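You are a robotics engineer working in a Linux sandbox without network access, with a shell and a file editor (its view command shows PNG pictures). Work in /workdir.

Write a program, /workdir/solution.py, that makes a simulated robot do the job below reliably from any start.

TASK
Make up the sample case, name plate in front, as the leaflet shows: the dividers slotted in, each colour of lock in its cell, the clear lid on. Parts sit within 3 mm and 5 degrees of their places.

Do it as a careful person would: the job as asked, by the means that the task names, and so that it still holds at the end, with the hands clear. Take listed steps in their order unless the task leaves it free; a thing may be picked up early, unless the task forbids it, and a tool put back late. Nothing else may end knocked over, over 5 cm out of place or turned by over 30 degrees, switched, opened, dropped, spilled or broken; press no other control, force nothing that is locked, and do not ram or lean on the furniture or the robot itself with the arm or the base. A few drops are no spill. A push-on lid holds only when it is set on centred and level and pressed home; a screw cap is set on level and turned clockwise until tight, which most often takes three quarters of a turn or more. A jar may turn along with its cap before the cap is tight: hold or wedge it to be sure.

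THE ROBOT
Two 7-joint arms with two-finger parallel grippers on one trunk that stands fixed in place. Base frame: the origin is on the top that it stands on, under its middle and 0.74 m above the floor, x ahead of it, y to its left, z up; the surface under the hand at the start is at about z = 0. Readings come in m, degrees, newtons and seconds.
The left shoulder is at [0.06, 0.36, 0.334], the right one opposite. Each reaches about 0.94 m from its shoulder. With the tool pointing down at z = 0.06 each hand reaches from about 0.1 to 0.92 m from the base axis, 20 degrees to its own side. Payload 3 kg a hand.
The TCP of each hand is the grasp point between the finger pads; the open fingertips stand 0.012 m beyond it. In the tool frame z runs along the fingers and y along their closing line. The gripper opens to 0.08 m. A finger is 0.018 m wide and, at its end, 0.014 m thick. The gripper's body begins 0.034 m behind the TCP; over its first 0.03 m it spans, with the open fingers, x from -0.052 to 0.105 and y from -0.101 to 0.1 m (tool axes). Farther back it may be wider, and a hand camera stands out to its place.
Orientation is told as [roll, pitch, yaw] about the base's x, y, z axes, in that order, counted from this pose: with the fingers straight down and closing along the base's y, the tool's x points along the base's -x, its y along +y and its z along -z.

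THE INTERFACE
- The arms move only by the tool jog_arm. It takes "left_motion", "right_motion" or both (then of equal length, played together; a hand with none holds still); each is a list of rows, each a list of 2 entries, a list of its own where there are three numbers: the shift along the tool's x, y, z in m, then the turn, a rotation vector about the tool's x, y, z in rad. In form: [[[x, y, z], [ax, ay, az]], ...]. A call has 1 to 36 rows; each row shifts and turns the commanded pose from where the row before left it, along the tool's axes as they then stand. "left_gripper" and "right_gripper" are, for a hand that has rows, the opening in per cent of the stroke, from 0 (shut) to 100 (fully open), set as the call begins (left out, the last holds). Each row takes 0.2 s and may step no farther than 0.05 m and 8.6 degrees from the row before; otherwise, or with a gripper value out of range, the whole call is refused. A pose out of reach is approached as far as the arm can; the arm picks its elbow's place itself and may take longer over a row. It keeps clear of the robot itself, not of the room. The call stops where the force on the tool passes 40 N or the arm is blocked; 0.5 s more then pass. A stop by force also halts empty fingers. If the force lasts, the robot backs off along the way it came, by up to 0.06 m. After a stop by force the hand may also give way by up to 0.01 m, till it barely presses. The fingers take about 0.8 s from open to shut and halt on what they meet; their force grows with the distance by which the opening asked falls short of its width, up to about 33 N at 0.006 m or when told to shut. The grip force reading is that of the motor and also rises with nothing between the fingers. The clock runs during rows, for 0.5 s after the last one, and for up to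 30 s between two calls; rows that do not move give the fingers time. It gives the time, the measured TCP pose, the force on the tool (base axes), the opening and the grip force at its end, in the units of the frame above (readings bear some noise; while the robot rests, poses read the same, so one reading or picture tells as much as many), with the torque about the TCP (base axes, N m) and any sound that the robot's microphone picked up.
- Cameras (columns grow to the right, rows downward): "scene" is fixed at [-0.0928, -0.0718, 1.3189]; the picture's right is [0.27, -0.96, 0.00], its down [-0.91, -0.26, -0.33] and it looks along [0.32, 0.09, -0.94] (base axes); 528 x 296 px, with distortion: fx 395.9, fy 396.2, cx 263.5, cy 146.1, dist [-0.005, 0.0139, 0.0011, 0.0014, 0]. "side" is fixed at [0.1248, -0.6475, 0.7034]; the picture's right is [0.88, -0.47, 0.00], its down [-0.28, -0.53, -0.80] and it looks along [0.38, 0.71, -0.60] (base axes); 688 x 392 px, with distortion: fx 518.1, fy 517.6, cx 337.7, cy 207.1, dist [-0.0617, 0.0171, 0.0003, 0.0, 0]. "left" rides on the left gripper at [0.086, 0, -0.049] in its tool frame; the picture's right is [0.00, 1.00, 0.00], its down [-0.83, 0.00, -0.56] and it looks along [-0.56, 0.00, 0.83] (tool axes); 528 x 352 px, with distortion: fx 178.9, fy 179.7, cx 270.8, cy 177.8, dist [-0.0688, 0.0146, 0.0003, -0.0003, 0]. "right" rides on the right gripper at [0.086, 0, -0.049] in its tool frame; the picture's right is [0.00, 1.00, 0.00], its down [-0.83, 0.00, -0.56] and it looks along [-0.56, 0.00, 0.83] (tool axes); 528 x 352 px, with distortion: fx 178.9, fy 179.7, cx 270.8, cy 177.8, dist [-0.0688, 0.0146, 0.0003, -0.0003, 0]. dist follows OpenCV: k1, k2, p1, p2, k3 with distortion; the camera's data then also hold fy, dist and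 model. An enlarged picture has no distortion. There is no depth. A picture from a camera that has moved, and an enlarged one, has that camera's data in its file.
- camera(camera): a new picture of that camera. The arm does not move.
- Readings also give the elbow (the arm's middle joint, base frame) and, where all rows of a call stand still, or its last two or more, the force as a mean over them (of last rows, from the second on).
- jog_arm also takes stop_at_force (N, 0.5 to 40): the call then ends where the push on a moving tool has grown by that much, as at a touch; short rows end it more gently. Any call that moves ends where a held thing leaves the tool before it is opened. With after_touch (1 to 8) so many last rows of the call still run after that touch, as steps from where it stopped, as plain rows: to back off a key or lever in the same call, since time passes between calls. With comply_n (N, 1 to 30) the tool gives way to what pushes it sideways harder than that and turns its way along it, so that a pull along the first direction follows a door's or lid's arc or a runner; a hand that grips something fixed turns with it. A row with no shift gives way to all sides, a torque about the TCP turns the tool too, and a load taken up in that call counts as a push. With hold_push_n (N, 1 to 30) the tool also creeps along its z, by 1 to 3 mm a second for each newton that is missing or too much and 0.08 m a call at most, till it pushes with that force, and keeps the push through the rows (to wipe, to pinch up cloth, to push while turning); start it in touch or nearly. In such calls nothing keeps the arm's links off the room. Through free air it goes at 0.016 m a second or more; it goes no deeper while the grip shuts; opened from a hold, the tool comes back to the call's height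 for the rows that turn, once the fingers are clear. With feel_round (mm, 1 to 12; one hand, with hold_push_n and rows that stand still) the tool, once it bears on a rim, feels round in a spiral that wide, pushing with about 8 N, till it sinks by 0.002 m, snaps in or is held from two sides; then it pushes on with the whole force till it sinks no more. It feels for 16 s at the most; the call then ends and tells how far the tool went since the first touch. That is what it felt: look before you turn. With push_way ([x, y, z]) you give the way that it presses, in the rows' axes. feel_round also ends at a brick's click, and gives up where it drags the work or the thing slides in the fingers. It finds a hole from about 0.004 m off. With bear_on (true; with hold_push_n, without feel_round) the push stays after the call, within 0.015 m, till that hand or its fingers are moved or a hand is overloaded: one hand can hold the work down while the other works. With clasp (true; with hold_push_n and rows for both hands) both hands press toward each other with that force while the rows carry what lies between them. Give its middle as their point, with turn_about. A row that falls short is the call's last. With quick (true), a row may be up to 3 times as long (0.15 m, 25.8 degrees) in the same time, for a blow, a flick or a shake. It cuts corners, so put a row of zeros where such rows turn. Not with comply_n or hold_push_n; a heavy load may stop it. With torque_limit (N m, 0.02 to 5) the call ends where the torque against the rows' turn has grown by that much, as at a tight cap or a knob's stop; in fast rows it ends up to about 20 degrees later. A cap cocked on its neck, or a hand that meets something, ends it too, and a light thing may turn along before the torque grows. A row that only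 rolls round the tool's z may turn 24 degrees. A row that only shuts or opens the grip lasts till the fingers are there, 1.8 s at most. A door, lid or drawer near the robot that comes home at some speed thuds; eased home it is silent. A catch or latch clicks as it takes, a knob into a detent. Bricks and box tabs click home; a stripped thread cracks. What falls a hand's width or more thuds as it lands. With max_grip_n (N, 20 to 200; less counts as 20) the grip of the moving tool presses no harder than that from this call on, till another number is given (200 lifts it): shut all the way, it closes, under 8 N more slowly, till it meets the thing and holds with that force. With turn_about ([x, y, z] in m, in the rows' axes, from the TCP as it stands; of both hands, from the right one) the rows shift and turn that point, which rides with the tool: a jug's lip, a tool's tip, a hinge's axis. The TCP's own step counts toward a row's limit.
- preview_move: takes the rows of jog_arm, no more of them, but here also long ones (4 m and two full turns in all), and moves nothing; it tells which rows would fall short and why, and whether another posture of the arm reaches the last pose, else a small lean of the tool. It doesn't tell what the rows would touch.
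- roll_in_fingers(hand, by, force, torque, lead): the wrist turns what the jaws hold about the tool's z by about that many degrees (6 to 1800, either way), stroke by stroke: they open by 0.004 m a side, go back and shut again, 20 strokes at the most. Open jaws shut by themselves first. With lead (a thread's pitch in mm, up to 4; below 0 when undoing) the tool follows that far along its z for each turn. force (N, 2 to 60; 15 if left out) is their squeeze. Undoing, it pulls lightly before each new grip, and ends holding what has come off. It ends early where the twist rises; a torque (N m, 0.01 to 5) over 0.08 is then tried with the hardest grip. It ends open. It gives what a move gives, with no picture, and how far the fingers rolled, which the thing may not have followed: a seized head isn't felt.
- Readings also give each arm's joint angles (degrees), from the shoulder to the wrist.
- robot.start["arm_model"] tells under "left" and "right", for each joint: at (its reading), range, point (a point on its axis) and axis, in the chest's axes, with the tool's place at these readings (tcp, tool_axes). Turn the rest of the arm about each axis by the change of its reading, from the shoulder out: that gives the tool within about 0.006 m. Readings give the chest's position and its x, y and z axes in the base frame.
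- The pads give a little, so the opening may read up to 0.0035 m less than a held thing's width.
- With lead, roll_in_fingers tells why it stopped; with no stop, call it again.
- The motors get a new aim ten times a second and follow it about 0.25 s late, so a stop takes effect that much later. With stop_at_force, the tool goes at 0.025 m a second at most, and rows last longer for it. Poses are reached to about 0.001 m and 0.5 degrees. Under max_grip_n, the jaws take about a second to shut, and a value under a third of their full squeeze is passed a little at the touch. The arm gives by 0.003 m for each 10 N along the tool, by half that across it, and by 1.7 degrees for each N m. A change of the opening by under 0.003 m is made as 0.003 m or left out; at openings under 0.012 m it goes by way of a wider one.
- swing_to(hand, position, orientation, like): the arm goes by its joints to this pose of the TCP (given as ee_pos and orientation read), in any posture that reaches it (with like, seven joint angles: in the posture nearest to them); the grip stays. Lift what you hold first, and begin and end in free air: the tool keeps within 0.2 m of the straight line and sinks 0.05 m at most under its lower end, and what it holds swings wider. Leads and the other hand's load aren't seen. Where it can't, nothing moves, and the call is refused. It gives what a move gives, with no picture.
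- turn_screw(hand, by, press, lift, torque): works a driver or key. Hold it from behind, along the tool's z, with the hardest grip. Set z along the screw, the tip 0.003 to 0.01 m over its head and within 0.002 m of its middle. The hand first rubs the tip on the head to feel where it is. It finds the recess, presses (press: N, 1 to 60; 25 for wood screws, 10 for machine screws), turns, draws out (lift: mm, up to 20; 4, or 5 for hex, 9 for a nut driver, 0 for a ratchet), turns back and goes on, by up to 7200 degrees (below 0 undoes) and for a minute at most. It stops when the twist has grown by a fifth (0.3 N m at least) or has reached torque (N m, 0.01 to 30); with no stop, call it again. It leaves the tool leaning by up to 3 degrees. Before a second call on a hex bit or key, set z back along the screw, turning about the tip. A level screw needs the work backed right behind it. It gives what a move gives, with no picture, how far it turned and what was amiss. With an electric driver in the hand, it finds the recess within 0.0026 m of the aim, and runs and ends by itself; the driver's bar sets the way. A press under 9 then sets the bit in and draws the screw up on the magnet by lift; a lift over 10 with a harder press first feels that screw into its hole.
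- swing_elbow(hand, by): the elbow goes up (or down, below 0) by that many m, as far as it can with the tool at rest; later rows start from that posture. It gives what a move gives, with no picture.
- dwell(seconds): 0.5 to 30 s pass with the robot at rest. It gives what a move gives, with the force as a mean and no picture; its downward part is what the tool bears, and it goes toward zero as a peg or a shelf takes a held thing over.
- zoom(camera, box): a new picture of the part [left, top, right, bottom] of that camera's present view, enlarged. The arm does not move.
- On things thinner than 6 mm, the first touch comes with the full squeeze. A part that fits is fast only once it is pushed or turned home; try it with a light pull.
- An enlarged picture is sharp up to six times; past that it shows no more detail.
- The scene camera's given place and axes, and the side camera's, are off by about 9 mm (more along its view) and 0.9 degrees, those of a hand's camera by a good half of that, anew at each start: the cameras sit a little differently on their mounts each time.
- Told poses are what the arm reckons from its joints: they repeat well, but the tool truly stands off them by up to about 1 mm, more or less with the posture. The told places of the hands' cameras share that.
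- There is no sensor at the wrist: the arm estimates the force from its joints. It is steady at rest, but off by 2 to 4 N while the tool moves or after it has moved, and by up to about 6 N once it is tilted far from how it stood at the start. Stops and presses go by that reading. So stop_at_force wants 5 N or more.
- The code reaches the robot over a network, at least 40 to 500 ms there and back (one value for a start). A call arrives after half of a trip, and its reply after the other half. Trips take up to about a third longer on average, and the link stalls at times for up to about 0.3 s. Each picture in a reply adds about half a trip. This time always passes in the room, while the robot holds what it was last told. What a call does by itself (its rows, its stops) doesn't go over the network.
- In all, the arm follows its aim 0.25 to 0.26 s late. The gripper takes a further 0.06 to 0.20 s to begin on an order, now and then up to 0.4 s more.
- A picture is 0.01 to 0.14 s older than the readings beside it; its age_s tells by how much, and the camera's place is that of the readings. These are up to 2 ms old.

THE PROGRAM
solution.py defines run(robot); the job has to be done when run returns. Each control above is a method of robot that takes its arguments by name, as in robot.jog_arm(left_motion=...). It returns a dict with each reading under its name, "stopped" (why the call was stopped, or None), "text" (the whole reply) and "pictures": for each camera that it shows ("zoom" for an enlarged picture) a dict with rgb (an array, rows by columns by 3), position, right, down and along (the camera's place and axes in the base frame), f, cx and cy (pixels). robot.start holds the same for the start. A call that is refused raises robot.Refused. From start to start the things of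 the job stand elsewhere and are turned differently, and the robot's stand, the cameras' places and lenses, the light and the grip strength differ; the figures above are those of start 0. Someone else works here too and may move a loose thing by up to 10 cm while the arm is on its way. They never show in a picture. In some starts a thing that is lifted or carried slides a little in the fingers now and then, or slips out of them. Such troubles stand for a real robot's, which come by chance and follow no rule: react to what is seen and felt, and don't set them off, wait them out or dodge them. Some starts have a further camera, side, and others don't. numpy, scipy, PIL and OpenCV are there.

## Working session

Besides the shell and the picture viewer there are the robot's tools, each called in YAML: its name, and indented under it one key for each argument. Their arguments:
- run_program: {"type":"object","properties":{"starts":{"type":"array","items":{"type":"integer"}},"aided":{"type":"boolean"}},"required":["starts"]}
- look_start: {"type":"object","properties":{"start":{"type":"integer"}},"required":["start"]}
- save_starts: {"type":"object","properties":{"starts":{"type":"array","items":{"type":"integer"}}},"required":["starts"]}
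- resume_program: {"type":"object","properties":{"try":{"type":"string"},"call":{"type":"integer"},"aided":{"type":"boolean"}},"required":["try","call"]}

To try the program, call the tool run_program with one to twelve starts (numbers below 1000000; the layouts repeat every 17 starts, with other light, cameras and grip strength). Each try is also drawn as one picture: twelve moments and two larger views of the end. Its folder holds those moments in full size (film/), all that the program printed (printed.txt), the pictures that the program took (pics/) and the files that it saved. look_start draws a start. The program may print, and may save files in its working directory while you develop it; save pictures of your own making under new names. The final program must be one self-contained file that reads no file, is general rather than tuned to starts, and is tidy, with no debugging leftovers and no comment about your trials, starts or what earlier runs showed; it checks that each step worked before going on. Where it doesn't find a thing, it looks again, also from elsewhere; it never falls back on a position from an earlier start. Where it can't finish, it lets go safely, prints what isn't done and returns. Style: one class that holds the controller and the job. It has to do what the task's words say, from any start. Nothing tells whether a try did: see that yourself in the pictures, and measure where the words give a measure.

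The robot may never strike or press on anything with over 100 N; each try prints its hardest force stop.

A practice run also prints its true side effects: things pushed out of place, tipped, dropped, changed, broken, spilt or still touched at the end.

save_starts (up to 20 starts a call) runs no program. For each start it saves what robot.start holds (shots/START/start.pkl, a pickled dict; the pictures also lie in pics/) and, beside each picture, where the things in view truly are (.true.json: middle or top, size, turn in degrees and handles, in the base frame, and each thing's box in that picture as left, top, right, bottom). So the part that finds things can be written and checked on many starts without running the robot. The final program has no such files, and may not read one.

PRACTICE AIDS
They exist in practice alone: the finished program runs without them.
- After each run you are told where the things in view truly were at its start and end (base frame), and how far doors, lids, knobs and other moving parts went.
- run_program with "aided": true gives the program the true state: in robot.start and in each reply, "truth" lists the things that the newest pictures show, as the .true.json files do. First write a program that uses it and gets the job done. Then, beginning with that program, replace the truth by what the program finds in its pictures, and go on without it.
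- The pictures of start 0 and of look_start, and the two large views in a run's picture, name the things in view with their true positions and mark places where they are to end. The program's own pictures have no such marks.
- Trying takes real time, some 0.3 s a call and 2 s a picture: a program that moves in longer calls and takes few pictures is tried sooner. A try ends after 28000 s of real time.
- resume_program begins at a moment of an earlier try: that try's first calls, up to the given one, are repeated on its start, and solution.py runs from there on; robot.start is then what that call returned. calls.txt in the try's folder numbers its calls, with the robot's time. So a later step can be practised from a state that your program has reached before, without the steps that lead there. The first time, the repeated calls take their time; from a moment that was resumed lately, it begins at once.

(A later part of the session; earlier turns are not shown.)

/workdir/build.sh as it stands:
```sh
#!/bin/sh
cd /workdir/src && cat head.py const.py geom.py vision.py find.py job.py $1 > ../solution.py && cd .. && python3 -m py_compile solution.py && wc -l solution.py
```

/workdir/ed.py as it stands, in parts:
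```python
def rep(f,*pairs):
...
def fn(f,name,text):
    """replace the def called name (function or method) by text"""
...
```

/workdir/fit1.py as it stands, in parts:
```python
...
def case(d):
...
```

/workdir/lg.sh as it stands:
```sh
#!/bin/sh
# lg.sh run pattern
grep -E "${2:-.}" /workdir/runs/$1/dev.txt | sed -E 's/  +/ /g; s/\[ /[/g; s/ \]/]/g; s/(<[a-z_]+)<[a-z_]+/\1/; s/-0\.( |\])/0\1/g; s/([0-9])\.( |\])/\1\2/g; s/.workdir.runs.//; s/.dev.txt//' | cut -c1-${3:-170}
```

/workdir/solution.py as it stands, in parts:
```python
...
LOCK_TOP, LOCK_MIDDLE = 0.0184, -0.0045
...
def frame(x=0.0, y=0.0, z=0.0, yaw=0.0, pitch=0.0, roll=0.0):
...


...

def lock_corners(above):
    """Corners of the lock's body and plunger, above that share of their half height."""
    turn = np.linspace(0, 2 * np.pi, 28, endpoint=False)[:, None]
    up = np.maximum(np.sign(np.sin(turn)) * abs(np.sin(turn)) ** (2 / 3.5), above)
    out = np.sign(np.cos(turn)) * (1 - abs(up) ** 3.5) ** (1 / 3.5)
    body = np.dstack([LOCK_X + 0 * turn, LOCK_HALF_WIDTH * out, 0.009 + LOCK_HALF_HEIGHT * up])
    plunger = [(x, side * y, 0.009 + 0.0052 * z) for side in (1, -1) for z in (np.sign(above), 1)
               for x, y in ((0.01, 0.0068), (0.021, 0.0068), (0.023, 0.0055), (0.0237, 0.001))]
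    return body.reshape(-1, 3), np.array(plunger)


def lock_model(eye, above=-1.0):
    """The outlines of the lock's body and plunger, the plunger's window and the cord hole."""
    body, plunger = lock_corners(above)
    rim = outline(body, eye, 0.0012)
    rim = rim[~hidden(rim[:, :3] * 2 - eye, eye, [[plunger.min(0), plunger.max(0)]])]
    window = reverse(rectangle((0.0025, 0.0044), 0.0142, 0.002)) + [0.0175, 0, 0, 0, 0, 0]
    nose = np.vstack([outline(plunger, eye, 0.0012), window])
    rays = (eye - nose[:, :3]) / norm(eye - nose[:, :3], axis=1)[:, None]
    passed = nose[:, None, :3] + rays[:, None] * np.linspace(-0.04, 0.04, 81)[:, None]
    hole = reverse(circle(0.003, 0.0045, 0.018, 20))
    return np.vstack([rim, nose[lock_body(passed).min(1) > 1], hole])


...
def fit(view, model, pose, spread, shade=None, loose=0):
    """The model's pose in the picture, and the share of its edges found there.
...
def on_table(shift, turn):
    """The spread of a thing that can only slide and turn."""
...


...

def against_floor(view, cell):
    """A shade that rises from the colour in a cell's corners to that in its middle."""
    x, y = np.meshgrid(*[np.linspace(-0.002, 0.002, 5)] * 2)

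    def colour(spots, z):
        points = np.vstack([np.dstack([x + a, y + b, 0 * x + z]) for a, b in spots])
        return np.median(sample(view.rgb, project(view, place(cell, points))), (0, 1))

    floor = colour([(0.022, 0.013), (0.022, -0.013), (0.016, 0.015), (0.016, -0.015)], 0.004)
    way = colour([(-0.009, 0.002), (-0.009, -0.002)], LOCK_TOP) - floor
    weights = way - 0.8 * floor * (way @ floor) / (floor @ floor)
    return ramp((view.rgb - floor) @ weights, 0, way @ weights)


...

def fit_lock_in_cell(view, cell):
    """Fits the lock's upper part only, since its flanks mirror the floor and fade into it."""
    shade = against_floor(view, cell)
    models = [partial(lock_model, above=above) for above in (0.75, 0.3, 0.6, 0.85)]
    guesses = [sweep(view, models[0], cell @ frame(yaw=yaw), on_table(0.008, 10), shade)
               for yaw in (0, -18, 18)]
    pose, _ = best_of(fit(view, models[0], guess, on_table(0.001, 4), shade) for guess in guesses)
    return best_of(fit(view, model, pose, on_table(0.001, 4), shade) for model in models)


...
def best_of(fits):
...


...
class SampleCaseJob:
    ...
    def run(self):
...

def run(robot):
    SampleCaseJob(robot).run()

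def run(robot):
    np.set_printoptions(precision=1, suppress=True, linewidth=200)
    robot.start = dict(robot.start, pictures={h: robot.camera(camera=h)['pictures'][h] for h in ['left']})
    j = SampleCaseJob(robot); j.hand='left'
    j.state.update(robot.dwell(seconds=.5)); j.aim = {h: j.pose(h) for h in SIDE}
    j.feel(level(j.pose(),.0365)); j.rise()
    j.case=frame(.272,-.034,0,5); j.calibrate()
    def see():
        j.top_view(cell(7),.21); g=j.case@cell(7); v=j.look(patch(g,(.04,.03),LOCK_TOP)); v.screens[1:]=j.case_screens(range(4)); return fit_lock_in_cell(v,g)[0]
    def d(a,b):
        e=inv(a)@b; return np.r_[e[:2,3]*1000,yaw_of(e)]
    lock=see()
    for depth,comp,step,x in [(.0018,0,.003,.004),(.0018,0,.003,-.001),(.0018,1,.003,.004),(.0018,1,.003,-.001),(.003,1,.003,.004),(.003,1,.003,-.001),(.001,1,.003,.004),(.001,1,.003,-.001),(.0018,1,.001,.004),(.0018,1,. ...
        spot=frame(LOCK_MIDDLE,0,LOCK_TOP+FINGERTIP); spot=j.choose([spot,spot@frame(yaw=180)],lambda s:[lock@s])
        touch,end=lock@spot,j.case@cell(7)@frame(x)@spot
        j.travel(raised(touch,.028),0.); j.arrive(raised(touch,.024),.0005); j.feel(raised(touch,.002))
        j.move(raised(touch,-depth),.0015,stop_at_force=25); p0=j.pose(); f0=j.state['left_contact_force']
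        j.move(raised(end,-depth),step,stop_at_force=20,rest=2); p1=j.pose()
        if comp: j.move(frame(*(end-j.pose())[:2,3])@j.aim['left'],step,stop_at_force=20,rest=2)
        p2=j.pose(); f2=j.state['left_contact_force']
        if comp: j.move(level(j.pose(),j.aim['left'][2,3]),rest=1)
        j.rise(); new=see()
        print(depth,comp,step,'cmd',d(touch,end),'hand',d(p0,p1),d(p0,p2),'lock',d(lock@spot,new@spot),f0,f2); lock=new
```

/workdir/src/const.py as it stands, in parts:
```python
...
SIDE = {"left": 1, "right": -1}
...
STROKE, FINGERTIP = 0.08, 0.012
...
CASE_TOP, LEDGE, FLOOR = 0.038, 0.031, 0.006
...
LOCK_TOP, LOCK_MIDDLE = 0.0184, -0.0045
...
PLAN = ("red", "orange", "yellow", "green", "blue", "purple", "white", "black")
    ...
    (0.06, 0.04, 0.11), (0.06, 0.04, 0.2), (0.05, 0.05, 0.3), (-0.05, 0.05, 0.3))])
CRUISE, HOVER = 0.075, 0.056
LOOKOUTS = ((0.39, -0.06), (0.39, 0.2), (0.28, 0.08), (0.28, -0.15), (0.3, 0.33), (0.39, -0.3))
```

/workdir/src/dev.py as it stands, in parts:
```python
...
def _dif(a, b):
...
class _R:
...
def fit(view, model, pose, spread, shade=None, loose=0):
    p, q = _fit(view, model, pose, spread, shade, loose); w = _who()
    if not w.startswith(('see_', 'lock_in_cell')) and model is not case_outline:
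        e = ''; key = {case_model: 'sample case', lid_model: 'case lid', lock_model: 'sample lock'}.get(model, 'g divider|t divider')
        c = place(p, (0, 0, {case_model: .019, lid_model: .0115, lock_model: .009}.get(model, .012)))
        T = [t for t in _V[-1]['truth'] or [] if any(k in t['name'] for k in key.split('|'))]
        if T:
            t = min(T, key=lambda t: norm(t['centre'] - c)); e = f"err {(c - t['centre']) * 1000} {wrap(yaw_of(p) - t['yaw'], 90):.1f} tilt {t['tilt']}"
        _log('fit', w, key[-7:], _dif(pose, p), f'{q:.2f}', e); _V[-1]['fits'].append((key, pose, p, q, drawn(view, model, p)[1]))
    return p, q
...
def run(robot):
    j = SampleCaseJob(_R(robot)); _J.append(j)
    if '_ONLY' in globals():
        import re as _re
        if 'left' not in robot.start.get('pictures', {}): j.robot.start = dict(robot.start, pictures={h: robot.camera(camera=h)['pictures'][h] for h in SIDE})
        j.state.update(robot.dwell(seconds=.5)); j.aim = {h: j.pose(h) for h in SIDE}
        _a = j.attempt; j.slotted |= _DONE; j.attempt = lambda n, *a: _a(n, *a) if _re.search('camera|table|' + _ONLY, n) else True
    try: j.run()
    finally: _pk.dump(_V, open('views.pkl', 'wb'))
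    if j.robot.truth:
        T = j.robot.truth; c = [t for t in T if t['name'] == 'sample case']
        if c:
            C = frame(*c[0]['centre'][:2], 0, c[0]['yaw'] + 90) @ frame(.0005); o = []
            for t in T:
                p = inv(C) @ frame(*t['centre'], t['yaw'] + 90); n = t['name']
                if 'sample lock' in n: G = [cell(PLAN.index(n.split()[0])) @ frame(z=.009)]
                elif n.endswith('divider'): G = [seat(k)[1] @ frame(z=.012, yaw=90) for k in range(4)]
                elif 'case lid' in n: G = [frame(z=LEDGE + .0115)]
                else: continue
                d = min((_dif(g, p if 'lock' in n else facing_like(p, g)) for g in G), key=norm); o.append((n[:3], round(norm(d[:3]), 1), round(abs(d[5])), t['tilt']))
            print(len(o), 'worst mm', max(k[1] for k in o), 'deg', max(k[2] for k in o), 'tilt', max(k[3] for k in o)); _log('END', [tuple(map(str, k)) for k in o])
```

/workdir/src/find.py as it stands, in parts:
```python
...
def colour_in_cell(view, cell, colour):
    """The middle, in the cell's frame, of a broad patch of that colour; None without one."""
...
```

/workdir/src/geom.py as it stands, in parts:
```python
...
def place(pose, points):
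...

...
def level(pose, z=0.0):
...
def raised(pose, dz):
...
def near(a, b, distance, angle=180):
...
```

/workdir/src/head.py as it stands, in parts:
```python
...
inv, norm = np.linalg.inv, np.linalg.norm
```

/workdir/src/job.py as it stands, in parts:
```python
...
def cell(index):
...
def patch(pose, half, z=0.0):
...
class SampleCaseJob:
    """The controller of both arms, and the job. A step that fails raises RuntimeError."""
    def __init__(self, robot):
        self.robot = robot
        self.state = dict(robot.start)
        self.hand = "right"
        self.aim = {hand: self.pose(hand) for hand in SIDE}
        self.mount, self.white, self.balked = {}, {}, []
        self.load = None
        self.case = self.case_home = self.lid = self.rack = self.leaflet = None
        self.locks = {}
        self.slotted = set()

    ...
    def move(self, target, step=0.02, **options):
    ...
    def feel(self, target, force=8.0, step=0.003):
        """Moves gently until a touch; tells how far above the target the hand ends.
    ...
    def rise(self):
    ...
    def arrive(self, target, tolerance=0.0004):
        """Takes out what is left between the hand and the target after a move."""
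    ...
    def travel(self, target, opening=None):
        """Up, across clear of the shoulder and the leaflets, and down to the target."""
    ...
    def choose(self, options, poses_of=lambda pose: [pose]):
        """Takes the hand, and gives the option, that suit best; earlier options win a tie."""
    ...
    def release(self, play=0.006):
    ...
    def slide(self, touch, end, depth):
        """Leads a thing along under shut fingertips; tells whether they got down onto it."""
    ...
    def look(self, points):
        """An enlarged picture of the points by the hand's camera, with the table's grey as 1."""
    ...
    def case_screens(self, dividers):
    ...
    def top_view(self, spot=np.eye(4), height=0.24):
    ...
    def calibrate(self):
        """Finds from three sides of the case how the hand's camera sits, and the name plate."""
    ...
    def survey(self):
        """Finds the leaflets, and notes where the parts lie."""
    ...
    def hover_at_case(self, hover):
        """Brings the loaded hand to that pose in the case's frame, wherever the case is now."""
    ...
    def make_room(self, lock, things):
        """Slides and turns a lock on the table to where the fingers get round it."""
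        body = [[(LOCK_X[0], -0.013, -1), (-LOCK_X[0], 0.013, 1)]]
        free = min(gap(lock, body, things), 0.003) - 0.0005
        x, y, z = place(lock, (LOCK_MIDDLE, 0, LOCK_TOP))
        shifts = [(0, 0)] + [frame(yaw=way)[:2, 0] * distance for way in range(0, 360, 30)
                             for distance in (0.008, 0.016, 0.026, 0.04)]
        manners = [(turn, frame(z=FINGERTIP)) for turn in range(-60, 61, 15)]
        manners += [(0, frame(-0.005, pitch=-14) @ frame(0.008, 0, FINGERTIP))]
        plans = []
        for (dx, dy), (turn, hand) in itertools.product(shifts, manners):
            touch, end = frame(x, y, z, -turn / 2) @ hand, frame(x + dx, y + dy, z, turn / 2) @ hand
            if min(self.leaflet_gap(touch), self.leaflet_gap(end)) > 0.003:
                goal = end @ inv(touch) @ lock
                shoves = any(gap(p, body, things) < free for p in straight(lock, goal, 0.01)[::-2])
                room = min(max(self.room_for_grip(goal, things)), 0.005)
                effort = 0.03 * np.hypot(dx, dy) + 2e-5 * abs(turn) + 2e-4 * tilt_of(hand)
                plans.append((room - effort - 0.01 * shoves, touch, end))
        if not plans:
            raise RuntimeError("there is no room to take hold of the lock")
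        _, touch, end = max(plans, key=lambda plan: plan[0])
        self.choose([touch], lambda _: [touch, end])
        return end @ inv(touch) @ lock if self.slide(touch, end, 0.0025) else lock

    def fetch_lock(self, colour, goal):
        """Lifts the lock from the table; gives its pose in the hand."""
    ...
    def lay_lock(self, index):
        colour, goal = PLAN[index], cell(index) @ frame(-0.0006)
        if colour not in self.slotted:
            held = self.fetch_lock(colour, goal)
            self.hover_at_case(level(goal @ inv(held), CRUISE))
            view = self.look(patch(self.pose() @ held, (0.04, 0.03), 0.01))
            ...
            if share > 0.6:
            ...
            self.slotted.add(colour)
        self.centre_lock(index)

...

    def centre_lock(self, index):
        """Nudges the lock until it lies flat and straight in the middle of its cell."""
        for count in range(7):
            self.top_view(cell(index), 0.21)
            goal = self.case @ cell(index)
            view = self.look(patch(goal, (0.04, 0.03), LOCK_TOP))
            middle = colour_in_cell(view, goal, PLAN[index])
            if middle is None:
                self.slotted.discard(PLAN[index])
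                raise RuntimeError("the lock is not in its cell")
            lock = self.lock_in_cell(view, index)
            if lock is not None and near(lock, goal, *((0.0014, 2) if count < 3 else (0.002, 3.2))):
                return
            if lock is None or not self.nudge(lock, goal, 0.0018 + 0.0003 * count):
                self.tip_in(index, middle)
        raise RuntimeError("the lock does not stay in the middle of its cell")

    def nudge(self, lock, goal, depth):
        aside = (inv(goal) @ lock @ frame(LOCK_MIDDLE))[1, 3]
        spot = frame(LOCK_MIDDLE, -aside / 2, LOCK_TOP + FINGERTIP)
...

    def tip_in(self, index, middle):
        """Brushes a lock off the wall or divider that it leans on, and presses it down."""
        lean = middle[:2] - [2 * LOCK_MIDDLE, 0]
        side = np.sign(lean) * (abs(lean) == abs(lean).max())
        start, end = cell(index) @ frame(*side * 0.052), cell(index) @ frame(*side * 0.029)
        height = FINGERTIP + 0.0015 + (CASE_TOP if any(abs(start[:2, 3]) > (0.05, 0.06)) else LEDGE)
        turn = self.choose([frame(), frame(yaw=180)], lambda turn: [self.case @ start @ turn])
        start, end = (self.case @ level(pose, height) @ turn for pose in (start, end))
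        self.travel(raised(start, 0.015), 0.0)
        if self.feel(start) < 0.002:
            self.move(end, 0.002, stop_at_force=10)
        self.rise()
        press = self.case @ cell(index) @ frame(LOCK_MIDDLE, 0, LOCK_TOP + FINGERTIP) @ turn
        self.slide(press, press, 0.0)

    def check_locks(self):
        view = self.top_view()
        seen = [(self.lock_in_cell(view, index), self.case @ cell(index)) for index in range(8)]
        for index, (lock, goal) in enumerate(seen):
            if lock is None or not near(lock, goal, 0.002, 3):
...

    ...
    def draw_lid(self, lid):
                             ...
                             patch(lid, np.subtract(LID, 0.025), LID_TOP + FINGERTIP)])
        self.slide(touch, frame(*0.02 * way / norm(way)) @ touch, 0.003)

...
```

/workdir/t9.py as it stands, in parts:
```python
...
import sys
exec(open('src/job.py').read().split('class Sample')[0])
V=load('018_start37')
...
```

resume_program:
  try: "018_start37"
  call: 1100
  aided: true

```text
start 37: the program ran to its end; ended at 2369 s after 158 calls; force stops 0; side effects: none; picture: runs/020_start37/film.png
truly, at the start (base frame, m): sample case middle [0.27, -0.037, 0.019], turned -84.0 degrees; long divider middle [0.49, 0.22, 0.017], turned -91.0 degrees; short divider middle [0.394, 0.222, 0.017], turned -91.0 degrees; short divider middle [0.426, 0.221, 0.017], turned -91.0 degrees; short divider middle [0.458, 0.22, 0.017], turned -91.0 degrees; red sample lock middle [0.493, -0.023, 0.009], turned -93.0 degrees; orange sample lock middle [0.405, -0.075, 0.009], turned -97.0 degrees; yellow sample lock middle [0.489, -0.19, 0.009], turned 21.0 degrees; green sample lock middle [0.407, 0.05, 0.009], turned -63.0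 degrees; blue sample lock middle [0.385, -0.183, 0.009], turned -51.0 degrees; purple sample lock middle [0.493, -0.116, 0.009], turned -75.0 degrees; white sample lock middle [0.412, -0.014, 0.009], turned -77.0 degrees; black sample lock middle [0.485, 0.061, 0.009], turned -69.0 degrees; clear case lid middle [0.287, 0.189, 0.012], turned -86.0 degrees; sample leaflet middle [0.641, 0.076, 0.133], turned -90.0 degrees; lock leaflet middle [0.639, -0.42, 0.133], turned -90.0 degrees
truly, at the end (base frame, m): sample case middle [0.272, -0.035, 0.019], turned -85.0 degrees; long divider middle [0.273, -0.034, 0.018], turned -85.0 degrees; short divider middle [0.269, 0.01, 0.018], turned -175.0 degrees; short divider middle [0.273, -0.034, 0.018], turned -175.0 degrees; short divider middle [0.277, -0.079, 0.018], turned -175.0 degrees; red sample lock middle [0.298, 0.035, 0.015], turned -84.0 degrees; orange sample lock middle [0.301, -0.009, 0.015], turned -85.0 degrees; yellow sample lock middle [0.306, -0.055, 0.015], turned -85.0 degrees; green sample lock middle [0.311, -0.098, 0.015], turned -85.0 degrees; blue sample lock middle [0.237, 0.029, 0.015], turned -85.0 degrees; purple sample lock middle [0.493, -0.116, 0.009], turned -75.0 degrees; white sample lock middle [0.412, -0.014, 0.009], turned -77.0 degrees; black sample lock middle [0.25, -0.104, 0.015], turned -87.0 degrees; clear case lid middle [0.287, 0.189, 0.012], turned -86.0 degrees; large housing middle [0.275, -0.27, 0.018], turned -76.0 degrees; large spring middle [0.43, -0.283, 0.021], turned -90.0 degrees
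0.0018 0 0.003 cmd [-1.7 -1.3 -1.8] hand [-1.3 -1.4 -1.8] [-1.3 -1.4 -1.8] lock [-0.9  0.6 -5.4] [0.4, 0.2, 3.2] [1.7, 1.5, 3.2]
0.0018 0 0.003 cmd [-5.8 -2.3  3.6] hand [-4.3 -1.2  3.7] [-4.3 -1.2  3.7] lock [-2.2 -2.8  8. ] [0.6, -0.2, 2.2] [3.5, 1.6, 4.2]
0.0018 1 0.003 cmd [ 1.6  0.7 -4.4] hand [ 0.7 -0.1 -4.3] [ 2.8  0.1 -4.3] lock [ 2.6 -0.  -2.7] [-1.9, 1.0, 7.9] [-2.8, -1.3, 6.6]
0.0018 1 0.003 cmd [-5.7  0.6 -1.7] hand [-4.9  1.  -1.2] [-4.9  1.  -1.2] lock [-1.8  0.2 -1. ] [-0.1, 1.7, 6.9] [2.1, -1.1, 6.0]
0.003 1 0.003 cmd [ 0.9  0.1 -0.7] hand [ 0.2 -0.1 -0.5] [ 0.2 -0.1 -0.5] lock [ 0.2 -0.2 -0.1] [-2.1, 1.4, 9.1] [-4.1, 0.1, 8.1]
0.003 1 0.003 cmd [-4.2  0.2 -0.5] hand [-1.   0.2 -0.4] [-3.1 -0.1 -0.4] lock [-2.3  0.3 -0.4] [0.1, 1.4, 6.6] [5.4, 0.8, 7.9]
0.001 1 0.003 cmd [ 3.1  0.  -0.1] hand [ 2.2 -0.1 -0.1] [ 3.5 -0.4 -0.1] lock [ 2.  -0.2 -0.1] [-0.1, -0.7, 0.5] [-2.1, 0.3, 4.8]
0.001 1 0.003 cmd [-3.9  0.1 -0.1] hand [-4.5 -0.1  0.1] [-4.5  0.2  0.1] lock [-1.9  0.3  0.2] [-0.4, 1.0, 3.8] [1.3, -1.9, 3.5]
0.0018 1 0.001 cmd [ 2.9 -0.1 -0.2] hand [ 1.4 -0.5 -0.5] [ 3.1 -0.3 -0.5] lock [ 3.1 -0.9 -0.7] [-0.8, 0.8, 6.9] [-4.8, -1.3, 5.8]
0.0018 1 0.001 cmd [-4.9  0.6  0.5] hand [-2.   0.1 -0. ] [-4.5  0.9 -0. ] lock [-3.1  0.9 -0. ] [-1.0, 2.3, 7.4] [4.1, -2.7, 5.1]
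0.005 1 0.003 cmd [ 3.  -0.   0.5] hand [ 0.3 -0.1  0.2] [ 1.9 -0.9  0.2] lock [ 2.1 -1.2  0.3] [-3.1, 3.4, 15.1] [-9.3, 2.4, 14.1]
0.005 1 0.003 cmd [-3.6  0.7  0.2] hand [-0.4  0.   0.1] [-2.6  0.1  0.4] lock [-1.3  0.1  0.1] [-2.6, 4.0, 16.9] [9.7, -0.6, 11.5]
```

```bash
cd /workdir && python3 - <<'E'
from ed import *
fn('find','against_floor','')
fn('find','fit_lock_in_cell','''def fit_lock_in_cell(view, cell):
    return best_of(fit(view, lock_model, cell @ frame(yaw=yaw), on_table(0.008, 10))
                   for yaw in (0, -18, 18))
''')
rep('vision','''def lock_corners(above):
    """Corners of the lock's body and plunger, above that share of their half height."""''','''def lock_corners():
    """Corners of the lock's body and of its plunger."""''',
'np.maximum(np.sign(np.sin(turn)) * abs(np.sin(turn)) ** (2 / 3.5), above)','np.sign(np.sin(turn)) * abs(np.sin(turn)) ** (2 / 3.5)',
'for z in (np.sign(above), 1)','for z in (-1, 1)','def lock_model(eye, above=-1.0):','def lock_model(eye):','lock_corners(above)','lock_corners()')
s=open('solution.py').read();e=s[s.rindex('\ndef run(robot)'):]
a=e.index('    for depth,comp');b=e.index('\n',a)
e=e[:a]+"    for depth,comp,step,x,sx in [(.0025,1,st,x,sx) for sx,st in ((-.0045,.003),(0,.003),(.003,.003),(-.009,.003),(-.0045,.0005),(0,.0005)) for x in (.004,-.001)]:"+e[b:]
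e=e.replace('spot=frame(LOCK_MIDDLE,','spot=frame(sx,').replace("print(depth,comp,","print(sx,")
open('src/exp.py','w').write(e)
E
./build.sh exp.py
```

```text
1408 solution.py
```

resume_program:
  try: "018_start37"
  call: 1100
  aided: true

```text
start 37: the program ran to its end; ended at 2382 s after 165 calls; force stops 1, the hardest at 40 N; side effects: none; picture: runs/021_start37/film.png
truly, at the start (base frame, m): sample case middle [0.27, -0.037, 0.019], turned -84.0 degrees; long divider middle [0.49, 0.22, 0.017], turned -91.0 degrees; short divider middle [0.394, 0.222, 0.017], turned -91.0 degrees; short divider middle [0.426, 0.221, 0.017], turned -91.0 degrees; short divider middle [0.458, 0.22, 0.017], turned -91.0 degrees; red sample lock middle [0.493, -0.023, 0.009], turned -93.0 degrees; orange sample lock middle [0.405, -0.075, 0.009], turned -97.0 degrees; yellow sample lock middle [0.489, -0.19, 0.009], turned 21.0 degrees; green sample lock middle [0.407, 0.05, 0.009], turned -63.0 degrees; blue sample lock middle [0.385, -0.183, 0.009], turned -51.0 degrees; purple sample lock middle [0.493, -0.116, 0.009], turned -75.0 degrees; white sample lock middle [0.412, -0.014, 0.009], turned -77.0 degrees; black sample lock middle [0.485, 0.061, 0.009], turned -69.0 degrees; clear case lid middle [0.287, 0.189, 0.012], turned -86.0 degrees; sample leaflet middle [0.641, 0.076, 0.133], turned -90.0 degrees; lock leaflet middle [0.639, -0.42, 0.133], turned -90.0 degrees
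truly, at the end (base frame, m): sample case middle [0.272, -0.035, 0.019], turned -85.0 degrees; long divider middle [0.273, -0.034, 0.018], turned -85.0 degrees; short divider middle [0.269, 0.01, 0.018], turned -175.0 degrees; short divider middle [0.273, -0.034, 0.018], turned -175.0 degrees; short divider middle [0.277, -0.079, 0.018], turned -175.0 degrees; red sample lock middle [0.298, 0.035, 0.015], turned -84.0 degrees; orange sample lock middle [0.301, -0.009, 0.015], turned -85.0 degrees; yellow sample lock middle [0.306, -0.055, 0.015], turned -85.0 degrees; green sample lock middle [0.31, -0.098, 0.015], turned -85.0 degrees; blue sample lock middle [0.237, 0.029, 0.015], turned -85.0 degrees; purple sample lock middle [0.493, -0.116, 0.009], turned -75.0 degrees; white sample lock middle [0.412, -0.014, 0.009], turned -77.0 degrees; black sample lock middle [0.249, -0.105, 0.015], turned -84.0 degrees; clear case lid middle [0.287, 0.189, 0.012], turned -86.0 degrees; large housing middle [0.275, -0.27, 0.018], turned -76.0 degrees; large spring middle [0.43, -0.283, 0.021], turned -90.0 degrees
-0.0045 0.003 cmd [-2.2 -2.   0.2] hand [-0.5 -1.1  0. ] [-2.5 -1.9  0. ] lock [-1.2 -1.4  0.3] [-0.8, 0.3, 6.3] [1.2, 2.7, 6.2]
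-0.0045 0.003 cmd [-6.2 -0.8 -0.1] hand [-4.5 -0.9  0.1] [-6.2 -0.8  0. ] lock [-2.5 -1.   0.1] [0.0, 2.2, 6.0] [2.1, 0.2, 5.3]
0 0.003 cmd [ 1.1  0.1 -0.2] hand [ 0.6 -0.2 -0.4] [ 1.1  0.1 -0.4] lock [ 1.1  0.3 -0.3] [-1.4, 0.8, 7.1] [-2.5, -1.7, 5.3]
0 0.003 cmd [-4.7 -0.1  0.1] hand [-2.6  0.   0. ] [-4.8  0.1 -0.1] lock [-3.5 -0.4 -0.2] [0.1, 0.9, 5.8] [0.9, 0.3, 0.3]
0.003 0.003 cmd [3.7 0.1 0.3] hand [2.8 0.2 0.3] [3.  0.1 0.2] lock [0.4 0.  0.2] [-0.3, 0.7, 5.5] [-6.3, 1.6, 8.9]
0.003 0.003 cmd [-1.4  0.   0.2] hand [-0.2  0.  -0. ] [-0.4  0.1 -0. ] lock [-0.1 -0.2 -0.2] [-1.3, 1.1, 6.1] [2.8, -0.2, 5.7]
-0.009 0.003 cmd [ 3.6 -0.   0.4] hand [ 2.1 -0.9  0.5] [5.1 0.1 0.5] lock [ 4.4 -0.3  0.9] [-1.1, 2.4, 7.7] [-4.1, -2.4, 5.8]
-0.009 0.003 cmd [-5.7  0.3 -0.4] hand [-4.3  0.5 -0.4] [-4.8  0.5 -0.4] lock [-1.5 -0.3 -0.3] [-0.7, 2.8, 9.8] [4.5, -1.0, 8.9]
-0.0045 0.0005 cmd [ 0.9  0.2 -0.1] hand [ 0.1 -0.  -0.1] [ 0.1 -0.  -0.1] lock [ 0.3  0.3 -0.1] [-1.2, 1.2, 7.0] [-3.7, 0.5, 9.8]
-0.0045 0.0005 cmd [-4.1  0.3 -0. ] hand [-3.9  0.3  0.1] [-3.9  0.3  0.1] lock [-1.4 -0.3  0.1] [0.2, 1.7, 6.8] [1.6, -0.6, 5.9]
0 0.0005 cmd [ 2.   0.3 -0.1] hand [ 1.  -0.2 -0. ] [ 1.7  0.  -0. ] lock [1.8 0.2 0. ] [-0.7, 0.7, 6.6] [-3.2, -1.9, 7.0]
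0 0.0005 cmd [-4.7  0.2 -0.1] hand [-3.5  0.  -0. ] [-4.8  0.6 -0. ] lock [-3.6  0.3 -0.3] [-0.2, -0.2, 6.3] [4.1, -1.2, 4.9]
```

```bash
cd /workdir && python3 - <<'E'
e=open('src/exp.py').read()
a=e.index('    for depth,comp');b=e.index('\n',a)
e=e[:a]+"""    ja=robot.jog_arm
    class R:
        def __getattr__(s,k): return getattr(robot,k)
        def jog_arm(s,**k):
            o=ja(**k)
            if o['stopped']: print(o['text'])
            return o
    j.robot=R()
    for depth,comp,step,x,sx in [(.0025,1,.003,x,sx) for s in (0,0,.002,.002,.003,.003,.005,.005) for x,sx in ((.0045,-.0045),(-.0005,s))]:"""+e[b:]
open('src/exp.py','w').write(e)
E
./build.sh exp.py
```

```text
1416 solution.py
```

resume_program:
  try: "018_start37"
  call: 1100

```text
start 37: the program ran to its end; ended at 2450 s after 211 calls; force stops 0; side effects: none; picture: runs/022_start37/film.png
truly, at the start (base frame, m): sample case middle [0.27, -0.037, 0.019], turned -84.0 degrees; long divider middle [0.49, 0.22, 0.017], turned -91.0 degrees; short divider middle [0.394, 0.222, 0.017], turned -91.0 degrees; short divider middle [0.426, 0.221, 0.017], turned -91.0 degrees; short divider middle [0.458, 0.22, 0.017], turned -91.0 degrees; red sample lock middle [0.493, -0.023, 0.009], turned -93.0 degrees; orange sample lock middle [0.405, -0.075, 0.009], turned -97.0 degrees; yellow sample lock middle [0.489, -0.19, 0.009], turned 21.0 degrees; green sample lock middle [0.407, 0.05, 0.009], turned -63.0 degrees; blue sample lock middle [0.385, -0.183, 0.009], turned -51.0 degrees; purple sample lock middle [0.493, -0.116, 0.009], turned -75.0 degrees; white sample lock middle [0.412, -0.014, 0.009], turned -77.0 degrees; black sample lock middle [0.485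, 0.061, 0.009], turned -69.0 degrees; clear case lid middle [0.287, 0.189, 0.012], turned -86.0 degrees; sample leaflet middle [0.641, 0.076, 0.133], turned -90.0 degrees; lock leaflet middle [0.639, -0.42, 0.133], turned -90.0 degrees
truly, at the end (base frame, m): sample case middle [0.273, -0.035, 0.019], turned -85.0 degrees; long divider middle [0.273, -0.034, 0.018], turned -85.0 degrees; short divider middle [0.269, 0.01, 0.018], turned -175.0 degrees; short divider middle [0.273, -0.034, 0.018], turned -175.0 degrees; short divider middle [0.277, -0.079, 0.018], turned -175.0 degrees; red sample lock middle [0.298, 0.035, 0.015], turned -83.0 degrees; orange sample lock middle [0.302, -0.01, 0.015], turned -85.0 degrees; yellow sample lock middle [0.306, -0.055, 0.015], turned -85.0 degrees; green sample lock middle [0.311, -0.099, 0.015], turned -85.0 degrees; blue sample lock middle [0.237, 0.029, 0.015], turned -85.0 degrees; purple sample lock middle [0.493, -0.116, 0.009], turned -75.0 degrees; white sample lock middle [0.412, -0.014, 0.009], turned -77.0 degrees; black sample lock middle [0.249, -0.105, 0.015], turned -84.0 degrees; clear case lid middle [0.287, 0.189, 0.012], turned -86.0 degrees; large housing middle [0.275, -0.27, 0.018], turned -76.0 degrees; large spring middle [0.43, -0.283, 0.021], turned -90.0 degrees
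-0.0045 0.003 cmd [-1.7 -2.   0.2] hand [-0.5 -0.9  0.2] [-1.2 -1.9  0.2] lock [-0.4 -2.   0.4] [-2.3, 1.2, 7.3] [0.8, 3.2, 6.4]
0 0.003 cmd [-6.4 -0.2 -0.2] hand [-5.7  0.  -0.5] [-5.7  0.  -0.5] lock [-2.4 -0.2 -0.3] [-0.6, 1.7, 6.3] [0.9, 2.0, 7.5]
-0.0045 0.003 cmd [ 1.2 -0.2  0.2] hand [ 0.2 -0.2  0. ] [ 0.3 -0.2  0. ] lock [ 0.2 -0.3  0. ] [-2.0, 2.3, 5.7] [-3.7, 2.7, 6.2]
0 0.003 cmd [-4.1 -0.   0.2] hand [-1.4  0.2  0.1] [-5.8  0.1  0. ] lock [-5.   0.2 -0.1] [-2.3, 0.0, 9.5] [2.3, -0.9, 9.2]
-0.0045 0.003 cmd [ 6.  -0.2  0.3] hand [ 5.2 -0.7  0.3] [ 6.1 -1.   0.4] lock [ 3.4 -0.3  0.2] [-1.7, 1.6, 6.6] [-5.3, 0.9, 6.9]
0.002 0.003 cmd [-2.2 -0.1  0.1] hand [-0.5 -0.1  0.1] [-2.6  0.6  0.1] lock [-2.1  0.3 -0. ] [-0.3, 1.4, 7.7] [4.2, -0.5, 5.1]
-0.0045 0.003 cmd [ 4.7 -0.5  0.1] hand [ 3.  -0.6 -0.1] [ 5.3 -1.1 -0.1] lock [ 3.5 -0.8  0.2] [-1.4, 1.0, 7.8] [-4.6, -0.9, 6.2]
0.002 0.003 cmd [-3.5  0.4 -0.1] hand [-1.  -0.  -0.3] [-3.9  0.3 -0.3] lock [-4.  -0.  -0.7] [-0.7, 0.7, 9.3] [3.1, -0.3, 7.2]
-0.0045 0.003 cmd [5.5 0.2 0.6] hand [ 3.8 -1.1  0.2] [ 5.7 -0.3  0.2] lock [ 3.7 -0.8  0.4] [-1.6, 0.6, 7.2] [-5.4, -1.5, 9.5]
0.003 0.003 cmd [-3.1  0.9  0.3] hand [-1.3  0.3  0.1] [-2.8  1.4  0.1] lock [-2.3  1.6 -0.1] [-0.6, 1.3, 6.4] [3.6, -1.7, 4.8]
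-0.0045 0.003 cmd [ 4.3 -0.6  0.3] hand [ 4.  -1.2  0.5] [ 4.5 -1.1  0.5] lock [ 3.5 -0.7  0.6] [-0.6, 0.8, 6.3] [-3.6, -1.7, 5.5]
0.003 0.003 cmd [-3.9 -0.  -0.2] hand [-1.4 -0.3  0.2] [-2.6  0.2  0.2] lock [-2.4  0.2 -0.3] [-0.9, 1.1, 7.6] [4.9, -0.8, 8.1]
-0.0045 0.003 cmd [ 3.1 -0.3  0.1] hand [ 1.9 -0.6  0.3] [ 2.7 -0.6  0.4] lock [ 1.7 -0.5  0.6] [1.1, 1.9, 7.7] [-4.0, -0.6, 5.8]
0.005 0.003 cmd [-3.6  0.1 -0.5] hand [-2.4 -0.5 -0.4] [-3.1 -0.4 -0.3] lock [-2.1 -0.7 -0.5] [0.0, 0.5, 6.3] [4.2, 0.8, 5.6]
-0.0045 0.003 cmd [ 3.6  0.6 -0. ] hand [ 3.  -0.3 -0.1] [ 4. -0. -0.] lock [ 2.7 -0.3 -0. ] [0.6, 1.9, 5.6] [-4.7, -1.9, 6.0]
0.005 0.003 cmd [-3.8  0.7  0. ] hand [-2.1  0.1  0.1] [-4.5  0.9  0.1] lock [-3.1  0.3 -0. ] [-0.8, -0.1, 7.1] [4.7, -1.1, 5.5]
```

```bash
cd /workdir && python3 - <<'E'
from ed import *
fn('job','slide','''    def slide(self, touch, end):
        """Leads a thing along under shut fingertips; tells whether they got down onto it."""
        self.travel(raised(touch, 0.028), 0.0)
        self.arrive(raised(touch, 0.024), 0.0005)
        down = self.feel(raised(touch, 0.002)) < 0.002
        if down and self.move(raised(touch, -PRESS), 0.0015, stop_at_force=25):
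            if self.move(raised(end, -PRESS), 0.003, stop_at_force=20, rest=2):
                lag = frame(*(end - self.pose())[:2, 3])
                self.move(lag @ raised(end, -PRESS), 0.003, stop_at_force=20, rest=2)
            self.move(raised(self.pose(), -PRESS), rest=1)
        self.rise()
        return down
''')
fn('job','lock_in_cell','')
fn('job','centre_lock','''    def centre_lock(self, index):
        """Nudges the lock until it lies flat and straight in the middle of its cell."""
        felt_flat = False
        for count in range(8):
            self.top_view(cell(index), 0.21)
            goal = self.case @ cell(index)
            view = self.look(patch(goal, (0.04, 0.03), LOCK_TOP))
            middle = colour_in_cell(view, goal, PLAN[index])
            if middle is None:
                self.placed.discard(PLAN[index])
                raise RuntimeError("the lock is not in its cell")
            view.screens += self.case_screens(range(4))
            lock, share = fit_lock_in_cell(view, goal)
            flat = share > (0.45 if felt_flat else 0.68)
            if flat and near(lock, goal, *((0.0014, 2) if count < 3 else (0.002, 3.2))):
                return
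            felt_flat = flat and self.nudge(lock, goal) or self.tip_in(index, middle)
        raise RuntimeError("the lock does not stay in the middle of its cell")
''')
fn('job','nudge','''    def nudge(self, lock, goal):
        """Slides a lock by that slope of its back which faces away from the goal."""
        ahead, aside, _ = place(inv(goal) @ lock, (LOCK_MIDDLE, 0, 0))
        along = np.clip(LOCK_MIDDLE + 3 * (ahead - LOCK_MIDDLE), -0.007, 0.002)
        spot = frame(along, -aside / 2, LOCK_TOP + FINGERTIP)
        spot = self.choose([spot, spot @ frame(yaw=180)], lambda spot: [goal @ spot])
        return self.slide(lock @ spot, goal @ spot)
''')
fn('job','tip_in','''    def tip_in(self, index, middle):
        """Brushes a lock off the wall or divider that it leans on; tells whether it went down."""
        lean = middle[:2] - [2 * LOCK_MIDDLE, 0]
        side = np.sign(lean) * (abs(lean) == abs(lean).max())
        inside_rim = abs(side) @ [0.0255, 0.0115]
        over_rim = any(abs(cell(index)[:2, 3] + side * 0.05) > (0.056, 0.079))
        high, low = (CASE_TOP + 0.001, CASE_TOP - 0.002) if over_rim else [LEDGE + 0.0015] * 2
        path = [level(self.case @ cell(index) @ frame(*side * out), z + FINGERTIP) for out, z in (
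            (0.05, high), (inside_rim, high), (inside_rim - 0.002, low), (inside_rim - 0.012, low))]
        turn = self.choose([frame(), frame(yaw=180)], lambda turn: [path[0] @ turn])
        self.travel(raised(path[0] @ turn, 0.015), 0.0)
        going = self.feel(path[0] @ turn) < 0.002
        for pose in path[1:]:
            going = going and self.move(pose @ turn, 0.002, stop_at_force=16)
        self.rise()
        press = self.case @ cell(index) @ frame(LOCK_MIDDLE, 0, LOCK_TOP + FINGERTIP) @ turn
        return self.slide(press, press)
''')
fn('job','check_locks','''    def check_locks(self):
        for index in range(len(PLAN)):
            self.lay_lock(index)
''')
rep('job','self.slide(touch, end, 0.0025)','self.slide(touch, end)','@ touch, 0.003)','@ touch)')
rep('const','CRUISE, HOVER = 0.075, 0.056','CRUISE, HOVER, PRESS = 0.075, 0.056, 0.0025')
s=open('src/job.py').read().replace('self.slotted','self.placed');open('src/job.py','w').write(s)
s=open('src/dev.py').read().replace('j.slotted','j.placed').replace("if not w.startswith(('see_', 'lock_in_cell'))","if not w.startswith(('see_', 'centre_lock'))").replace("round(abs(d[5])), t['tilt']))","round(abs(d[5])), t['tilt'], round(d[0], 1), round(d[1], 1)))");open('src/dev.py','w').write(s)
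E
grep -n -B2 -A3 "def centre_lock" src/job.py
cat > src/exp.py <<'E'

def run(robot):
    robot.start = dict(robot.start, pictures={h: robot.camera(camera=h)['pictures'][h] for h in ['left']})
    j = SampleCaseJob(_R(robot)); _J.append(j); j.hand='left'
    j.state.update(robot.dwell(seconds=.5)); j.aim = {h: j.pose(h) for h in SIDE}
    j.rise()
    j.case=frame(.272,-.034,0,5); j.calibrate(); j.survey(); j.placed.add('black')
    def tr(c):
        j.top_view(); T=j.robot.truth; print([(t['name'][:5],_dif(j.case@cell(PLAN.index(c)),frame(*t['centre'],t['yaw']+90))[[0,1,2,5]],t['tilt']) for t in T if c in t['name']])
    tr('black'); j.lay_lock(7); tr('black')
    for index,off in ((5,frame(.011)),(6,frame(-.011,yaw=180))):
        colour=PLAN[index]; goal=cell(index)@off
        held=j.fetch_lock(colour,goal); j.hover_at_case(level(goal@inv(held),CRUISE))
        target=j.case@level(goal@inv(held),LEDGE+FINGERTIP+.003)
        j.move(raised(target,.006),.005,rest=1); j.arrive(raised(target,.006)); j.feel(target,step=.002); j.release(.004); j.placed.add(colour)
        tr(colour)
        if index==5: j.lay_lock(5)
        else: print(j.tip_in(6,np.array([-.02,0,0])))
        tr(colour)
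E
./build.sh "dev.py exp.py"
```

```text
617-        self.centre_lock(index)
618-
619:    def centre_lock(self, index):
620-        """Nudges the lock until it lies flat and straight in the middle of its cell."""
621-        felt_flat = False
622-        for count in range(8):
1490 solution.py
```

resume_program:
  try: "018_start37"
  call: 1100
  aided: true

```text
start 37: the program ran to its end; ended at 2440 s after 170 calls; force stops 0; side effects: none; picture: runs/023_start37/film.png
truly, at the start (base frame, m): sample case middle [0.27, -0.037, 0.019], turned -84.0 degrees; long divider middle [0.49, 0.22, 0.017], turned -91.0 degrees; short divider middle [0.394, 0.222, 0.017], turned -91.0 degrees; short divider middle [0.426, 0.221, 0.017], turned -91.0 degrees; short divider middle [0.458, 0.22, 0.017], turned -91.0 degrees; red sample lock middle [0.493, -0.023, 0.009], turned -93.0 degrees; orange sample lock middle [0.405, -0.075, 0.009], turned -97.0 degrees; yellow sample lock middle [0.489, -0.19, 0.009], turned 21.0 degrees; green sample lock middle [0.407, 0.05, 0.009], turned -63.0 degrees; blue sample lock middle [0.385, -0.183, 0.009], turned -51.0 degrees; purple sample lock middle [0.493, -0.116, 0.009], turned -75.0 degrees; white sample lock middle [0.412, -0.014, 0.009], turned -77.0 degrees; black sample lock middle [0.485, 0.061, 0.009], turned -69.0 degrees; clear case lid middle [0.287, 0.189, 0.012], turned -86.0 degrees; sample leaflet middle [0.641, 0.076, 0.133], turned -90.0 degrees; lock leaflet middle [0.639, -0.42, 0.133], turned -90.0 degrees
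truly, at the end (base frame, m): sample case middle [0.272, -0.034, 0.019], turned -85.0 degrees; long divider middle [0.273, -0.034, 0.018], turned -85.0 degrees; short divider middle [0.269, 0.011, 0.018], turned -175.0 degrees; short divider middle [0.273, -0.034, 0.018], turned -175.0 degrees; short divider middle [0.277, -0.079, 0.018], turned -175.0 degrees; red sample lock middle [0.298, 0.035, 0.015], turned -84.0 degrees; orange sample lock middle [0.301, -0.009, 0.015], turned -85.0 degrees; yellow sample lock middle [0.306, -0.054, 0.015], turned -85.0 degrees; green sample lock middle [0.31, -0.098, 0.015], turned -85.0 degrees; blue sample lock middle [0.237, 0.029, 0.015], turned -85.0 degrees; purple sample lock middle [0.242, -0.015, 0.015], turned -85.0 degrees; white sample lock middle [0.248, -0.054, 0.015], turned 97.0 degrees; black sample lock middle [0.248, -0.103, 0.015], turned -84.0 degrees; clear case lid middle [0.287, 0.189, 0.012], turned -86.0 degrees; large housing middle [0.275, -0.27, 0.018], turned -76.0 degrees; divider holder middle [0.415, 0.221, 0.007], turned -92.0 degrees
[('black', array([ 4.8,  3.6, 16. ,  8.9]), 25)]
[('black', array([-0.6,  0.5,  9. ,  0.9]), 0)]
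[('purpl', array([14.1, -2.8, 19. , -3.1]), 35)]
[('purpl', array([ 1.4, -0.5,  9. , -0.2]), 0)]
[('white', array([   3.8,    4.7,    9. , -178.1]), 0)]
True
[('white', array([   3.6,    4.9,    9. , -178.1]), 0)]
```

```bash
cd /workdir && ./lg.sh 023_start37 'cell|slide|feel|STOP|TROUBLE|STEP' 130
```

```text
[8 t2176] colour_in_cell [-4.2 3.2]
[8 t2176] cell [7.2 5 11.2] 0.68 bla err [2.3 1.4 -7] 2.3 tilt 25
[8 t2181] feel tip_in<centre_lock 0.0 [-0.1 -0.6 0 -0.2 0.3 0] [0.2, -0.8, 1.0]
[8 t2196] feel slide<tip_in -0.5 [0.2 0.2 -0.5 0.3 0.1 0] [0.6, -1.1, 1.5]
[8 t2202] slide [0 0 0 0 0 0]
[10 t2205] colour_in_cell [-9.4 3]
[10 t2205] cell [0 2.8 -1.1] 0.92 bla err [0.5 0.7 0] -0.0 tilt 0
[10 t2213] feel slide<nudge -0.1 [-0.1 -0.1 -0.1 0 0 0.2] [-0.3, -0.4, -1.1]
[10 t2220] slide [0.1 -2.9 0 0 0 1.1]
[12 t2223] colour_in_cell [-9.1 2.5]
[12 t2223] cell [0.1 2.2 -0.3] 0.87 bla err [0.8 0.9 0] -0.2 tilt 0
[12 t2233] feel slide<nudge 0.0 [-0.4 -0.1 0 -0.1 0.1 -0.4] [0.7, -0.4, 0.4]
[12 t2240] slide [0 -2.2 0 0 0 0.3]
[14 t2243] colour_in_cell [-9 1.2]
[14 t2243] cell [0.4 1.2 0.1] 0.88 bla err [1 0.7 0] -0.8 tilt 0
[17 t2272] feel grasp<fetch_lock 0.0 [0.1 0.9 0 -0.1 -0.1 0] [0.5, -1.2, 0.1]
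[18 t2285] feel 0.3 [0.1 0 0.3 0.1 0 0.1] [0.1, -0.5, 0.4]
[21 t2294] colour_in_cell [4.8 -1]
[21 t2294] cell [9 -0.4 -13.7] 0.52 pur err [-5.6 2.1 -10] -10.5 tilt 35
[21 t2300] feel tip_in<centre_lock 0.1 [-0.2 0.5 0.1 0.1 0.2 0] [-0.1, -0.4, 1.2]
[21 t2316] feel slide<tip_in -0.0 [-0.6 0.1 0 0 -0.2 0] [0.2, -1.4, 0.5]
[21 t2323] slide [0 0 0 0 0 0]
[23 t2326] colour_in_cell [-6.9 -0.8]
[23 t2326] cell [5.1 -0.9 0] 0.92 pur err [0.8 0 0] 0.2 tilt 0
[23 t2333] feel slide<nudge 0.2 [-0.2 -0.3 0.2 0.2 -0.1 -0.1] [1.9, -0.7, 0.6]
[23 t2340] slide [-5.1 0.9 0 0 0 0]
[25 t2343] colour_in_cell [-7.7 -0.3]
[25 t2343] cell [4 -0.5 0] 0.89 pur err [0.8 0.2 0] 0.2 tilt 0
[25 t2353] feel slide<nudge 0.8 [-0.7 0.1 0.8 0 0.3 0.1] [0.9, -0.8, 1.4]
[25 t2361] slide [-4 0.5 0 0 0 0]
[27 t2363] colour_in_cell [-10 0.1]
[27 t2363] cell [1.9 -0.2 0] 0.93 pur err [0.5 0.5 0] 0.2 tilt 0
[30 t2380] feel grasp<fetch_lock -0.2 [-0.5 -0.3 -0.2 -0.2 0 -0.2] [0.7, -1.7, 1.0]
[31 t2396] feel 0.1 [0.2 0.5 0.1 -0.1 -0.2 0.1] [1.1, 0.0, 1.2]
[32 t2415] feel tip_in -0.1 [0.1 -0.9 -0.1 0 0.4 0.2] [1.0, 0.2, 1.6]
[32 t2430] feel slide<tip_in -0.3 [-0.4 -0.5 -0.3 -0.2 -0.1 0.2] [1.0, -0.4, 1.2]
[32 t2436] slide [0 0 0 0 0 0]
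```

```bash
cd /workdir && python3 - <<'E'
from ed import *
rep('job','else 0.68)','else 0.72)','''        for count in range(8):
            self.top_view(cell''','''        for count in range(10):
            self.top_view(cell''','if count < 3 else','if count < 5 else')
rep('exp',"    tr('black'); j.lay_lock(7); tr('black')\n","","((5,frame(.011)),(6,frame(-.011,yaw=180)))","((5,frame(-.016)),(6,frame(-.016,yaw=180)))")
E
./build.sh "dev.py exp.py"
```

```text
1489 solution.py
```

resume_program:
  try: "018_start37"
  call: 1100
  aided: true

```text
start 37: the program crashed; ended at 2304 s after 92 calls; force stops 1, the hardest at 53 N; side effects: sm purple is still touched; picture: runs/024_start37/film.png
truly, at the start (base frame, m): sample case middle [0.27, -0.037, 0.019], turned -84.0 degrees; long divider middle [0.49, 0.22, 0.017], turned -91.0 degrees; short divider middle [0.394, 0.222, 0.017], turned -91.0 degrees; short divider middle [0.426, 0.221, 0.017], turned -91.0 degrees; short divider middle [0.458, 0.22, 0.017], turned -91.0 degrees; red sample lock middle [0.493, -0.023, 0.009], turned -93.0 degrees; orange sample lock middle [0.405, -0.075, 0.009], turned -97.0 degrees; yellow sample lock middle [0.489, -0.19, 0.009], turned 21.0 degrees; green sample lock middle [0.407, 0.05, 0.009], turned -63.0 degrees; blue sample lock middle [0.385, -0.183, 0.009], turned -51.0 degrees; purple sample lock middle [0.493, -0.116, 0.009], turned -75.0 degrees; white sample lock middle [0.412, -0.014, 0.009], turned -77.0 degrees; black sample lock middle [0.485, 0.061, 0.009], turned -69.0 degrees; clear case lid middle [0.287, 0.189, 0.012], turned -86.0 degrees; sample leaflet middle [0.641, 0.076, 0.133], turned -90.0 degrees; lock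 leaflet middle [0.639, -0.42, 0.133], turned -90.0 degrees
truly, at the end (base frame, m): sample case middle [0.272, -0.034, 0.019], turned -85.0 degrees; long divider middle [0.273, -0.033, 0.018], turned -85.0 degrees; short divider middle [0.268, 0.011, 0.018], turned -175.0 degrees; short divider middle [0.272, -0.034, 0.018], turned -175.0 degrees; short divider middle [0.276, -0.078, 0.018], turned -175.0 degrees; red sample lock middle [0.298, 0.035, 0.015], turned -84.0 degrees; orange sample lock middle [0.301, -0.009, 0.015], turned -85.0 degrees; yellow sample lock middle [0.306, -0.054, 0.015], turned -85.0 degrees; green sample lock middle [0.31, -0.098, 0.015], turned -85.0 degrees; blue sample lock middle [0.237, 0.029, 0.015], turned -85.0 degrees; purple sample lock middle [0.245, -0.013, 0.029], turned -84.0 degrees; white sample lock middle [0.412, -0.014, 0.009], turned -77.0 degrees; black sample lock middle [0.253, -0.099, 0.015], turned -84.0 degrees; clear case lid middle [0.287, 0.189, 0.012], turned -86.0 degrees; large housing middle [0.275, -0.27, 0.018], turned -76.0 degrees; divider holder middle [0.415, 0.221, 0.007], turned -92.0 degrees
[('purpl', array([-16.5,  -0.4,  21. ,  -0.1]), 53)]
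Traceback (most recent call last):
  File "solution.py", line 1487, in run
    if index==5: j.lay_lock(5)
                 ~~~~~~~~~~^^^
  File "solution.py", line 1242, in lay_lock
    self.centre_lock(index)
    ~~~~~~~~~~~~~~~~^^^^^^^
  File "solution.py", line 1260, in centre_lock
    felt_flat = flat and self.nudge(lock, goal) or self.tip_in(index, middle)
                                                   ~~~~~~~~~~~^^^^^^^^^^^^^^^
  File "solution.py", line 1287, in tip_in
    return self.slide(press, press)
           ~~~~~~~~~~^^^^^^^^^^^^^^
  File "solution.py", line 1414, in _g
    r = f(self, *a, **k); after(self, r, *a); return r
  File "solution.py", line 859, in slide
    self.arrive(raised(touch, 0.024), 0.0005)
    ~~~~~~~~~~~^^^^^^^^^^^^^^^^^^^^^^^^^^^^^^
  File "solution.py", line 748, in arrive
    raise RuntimeError(f"the {self.hand} hand does not get there")
RuntimeError: the left hand does not get there
```

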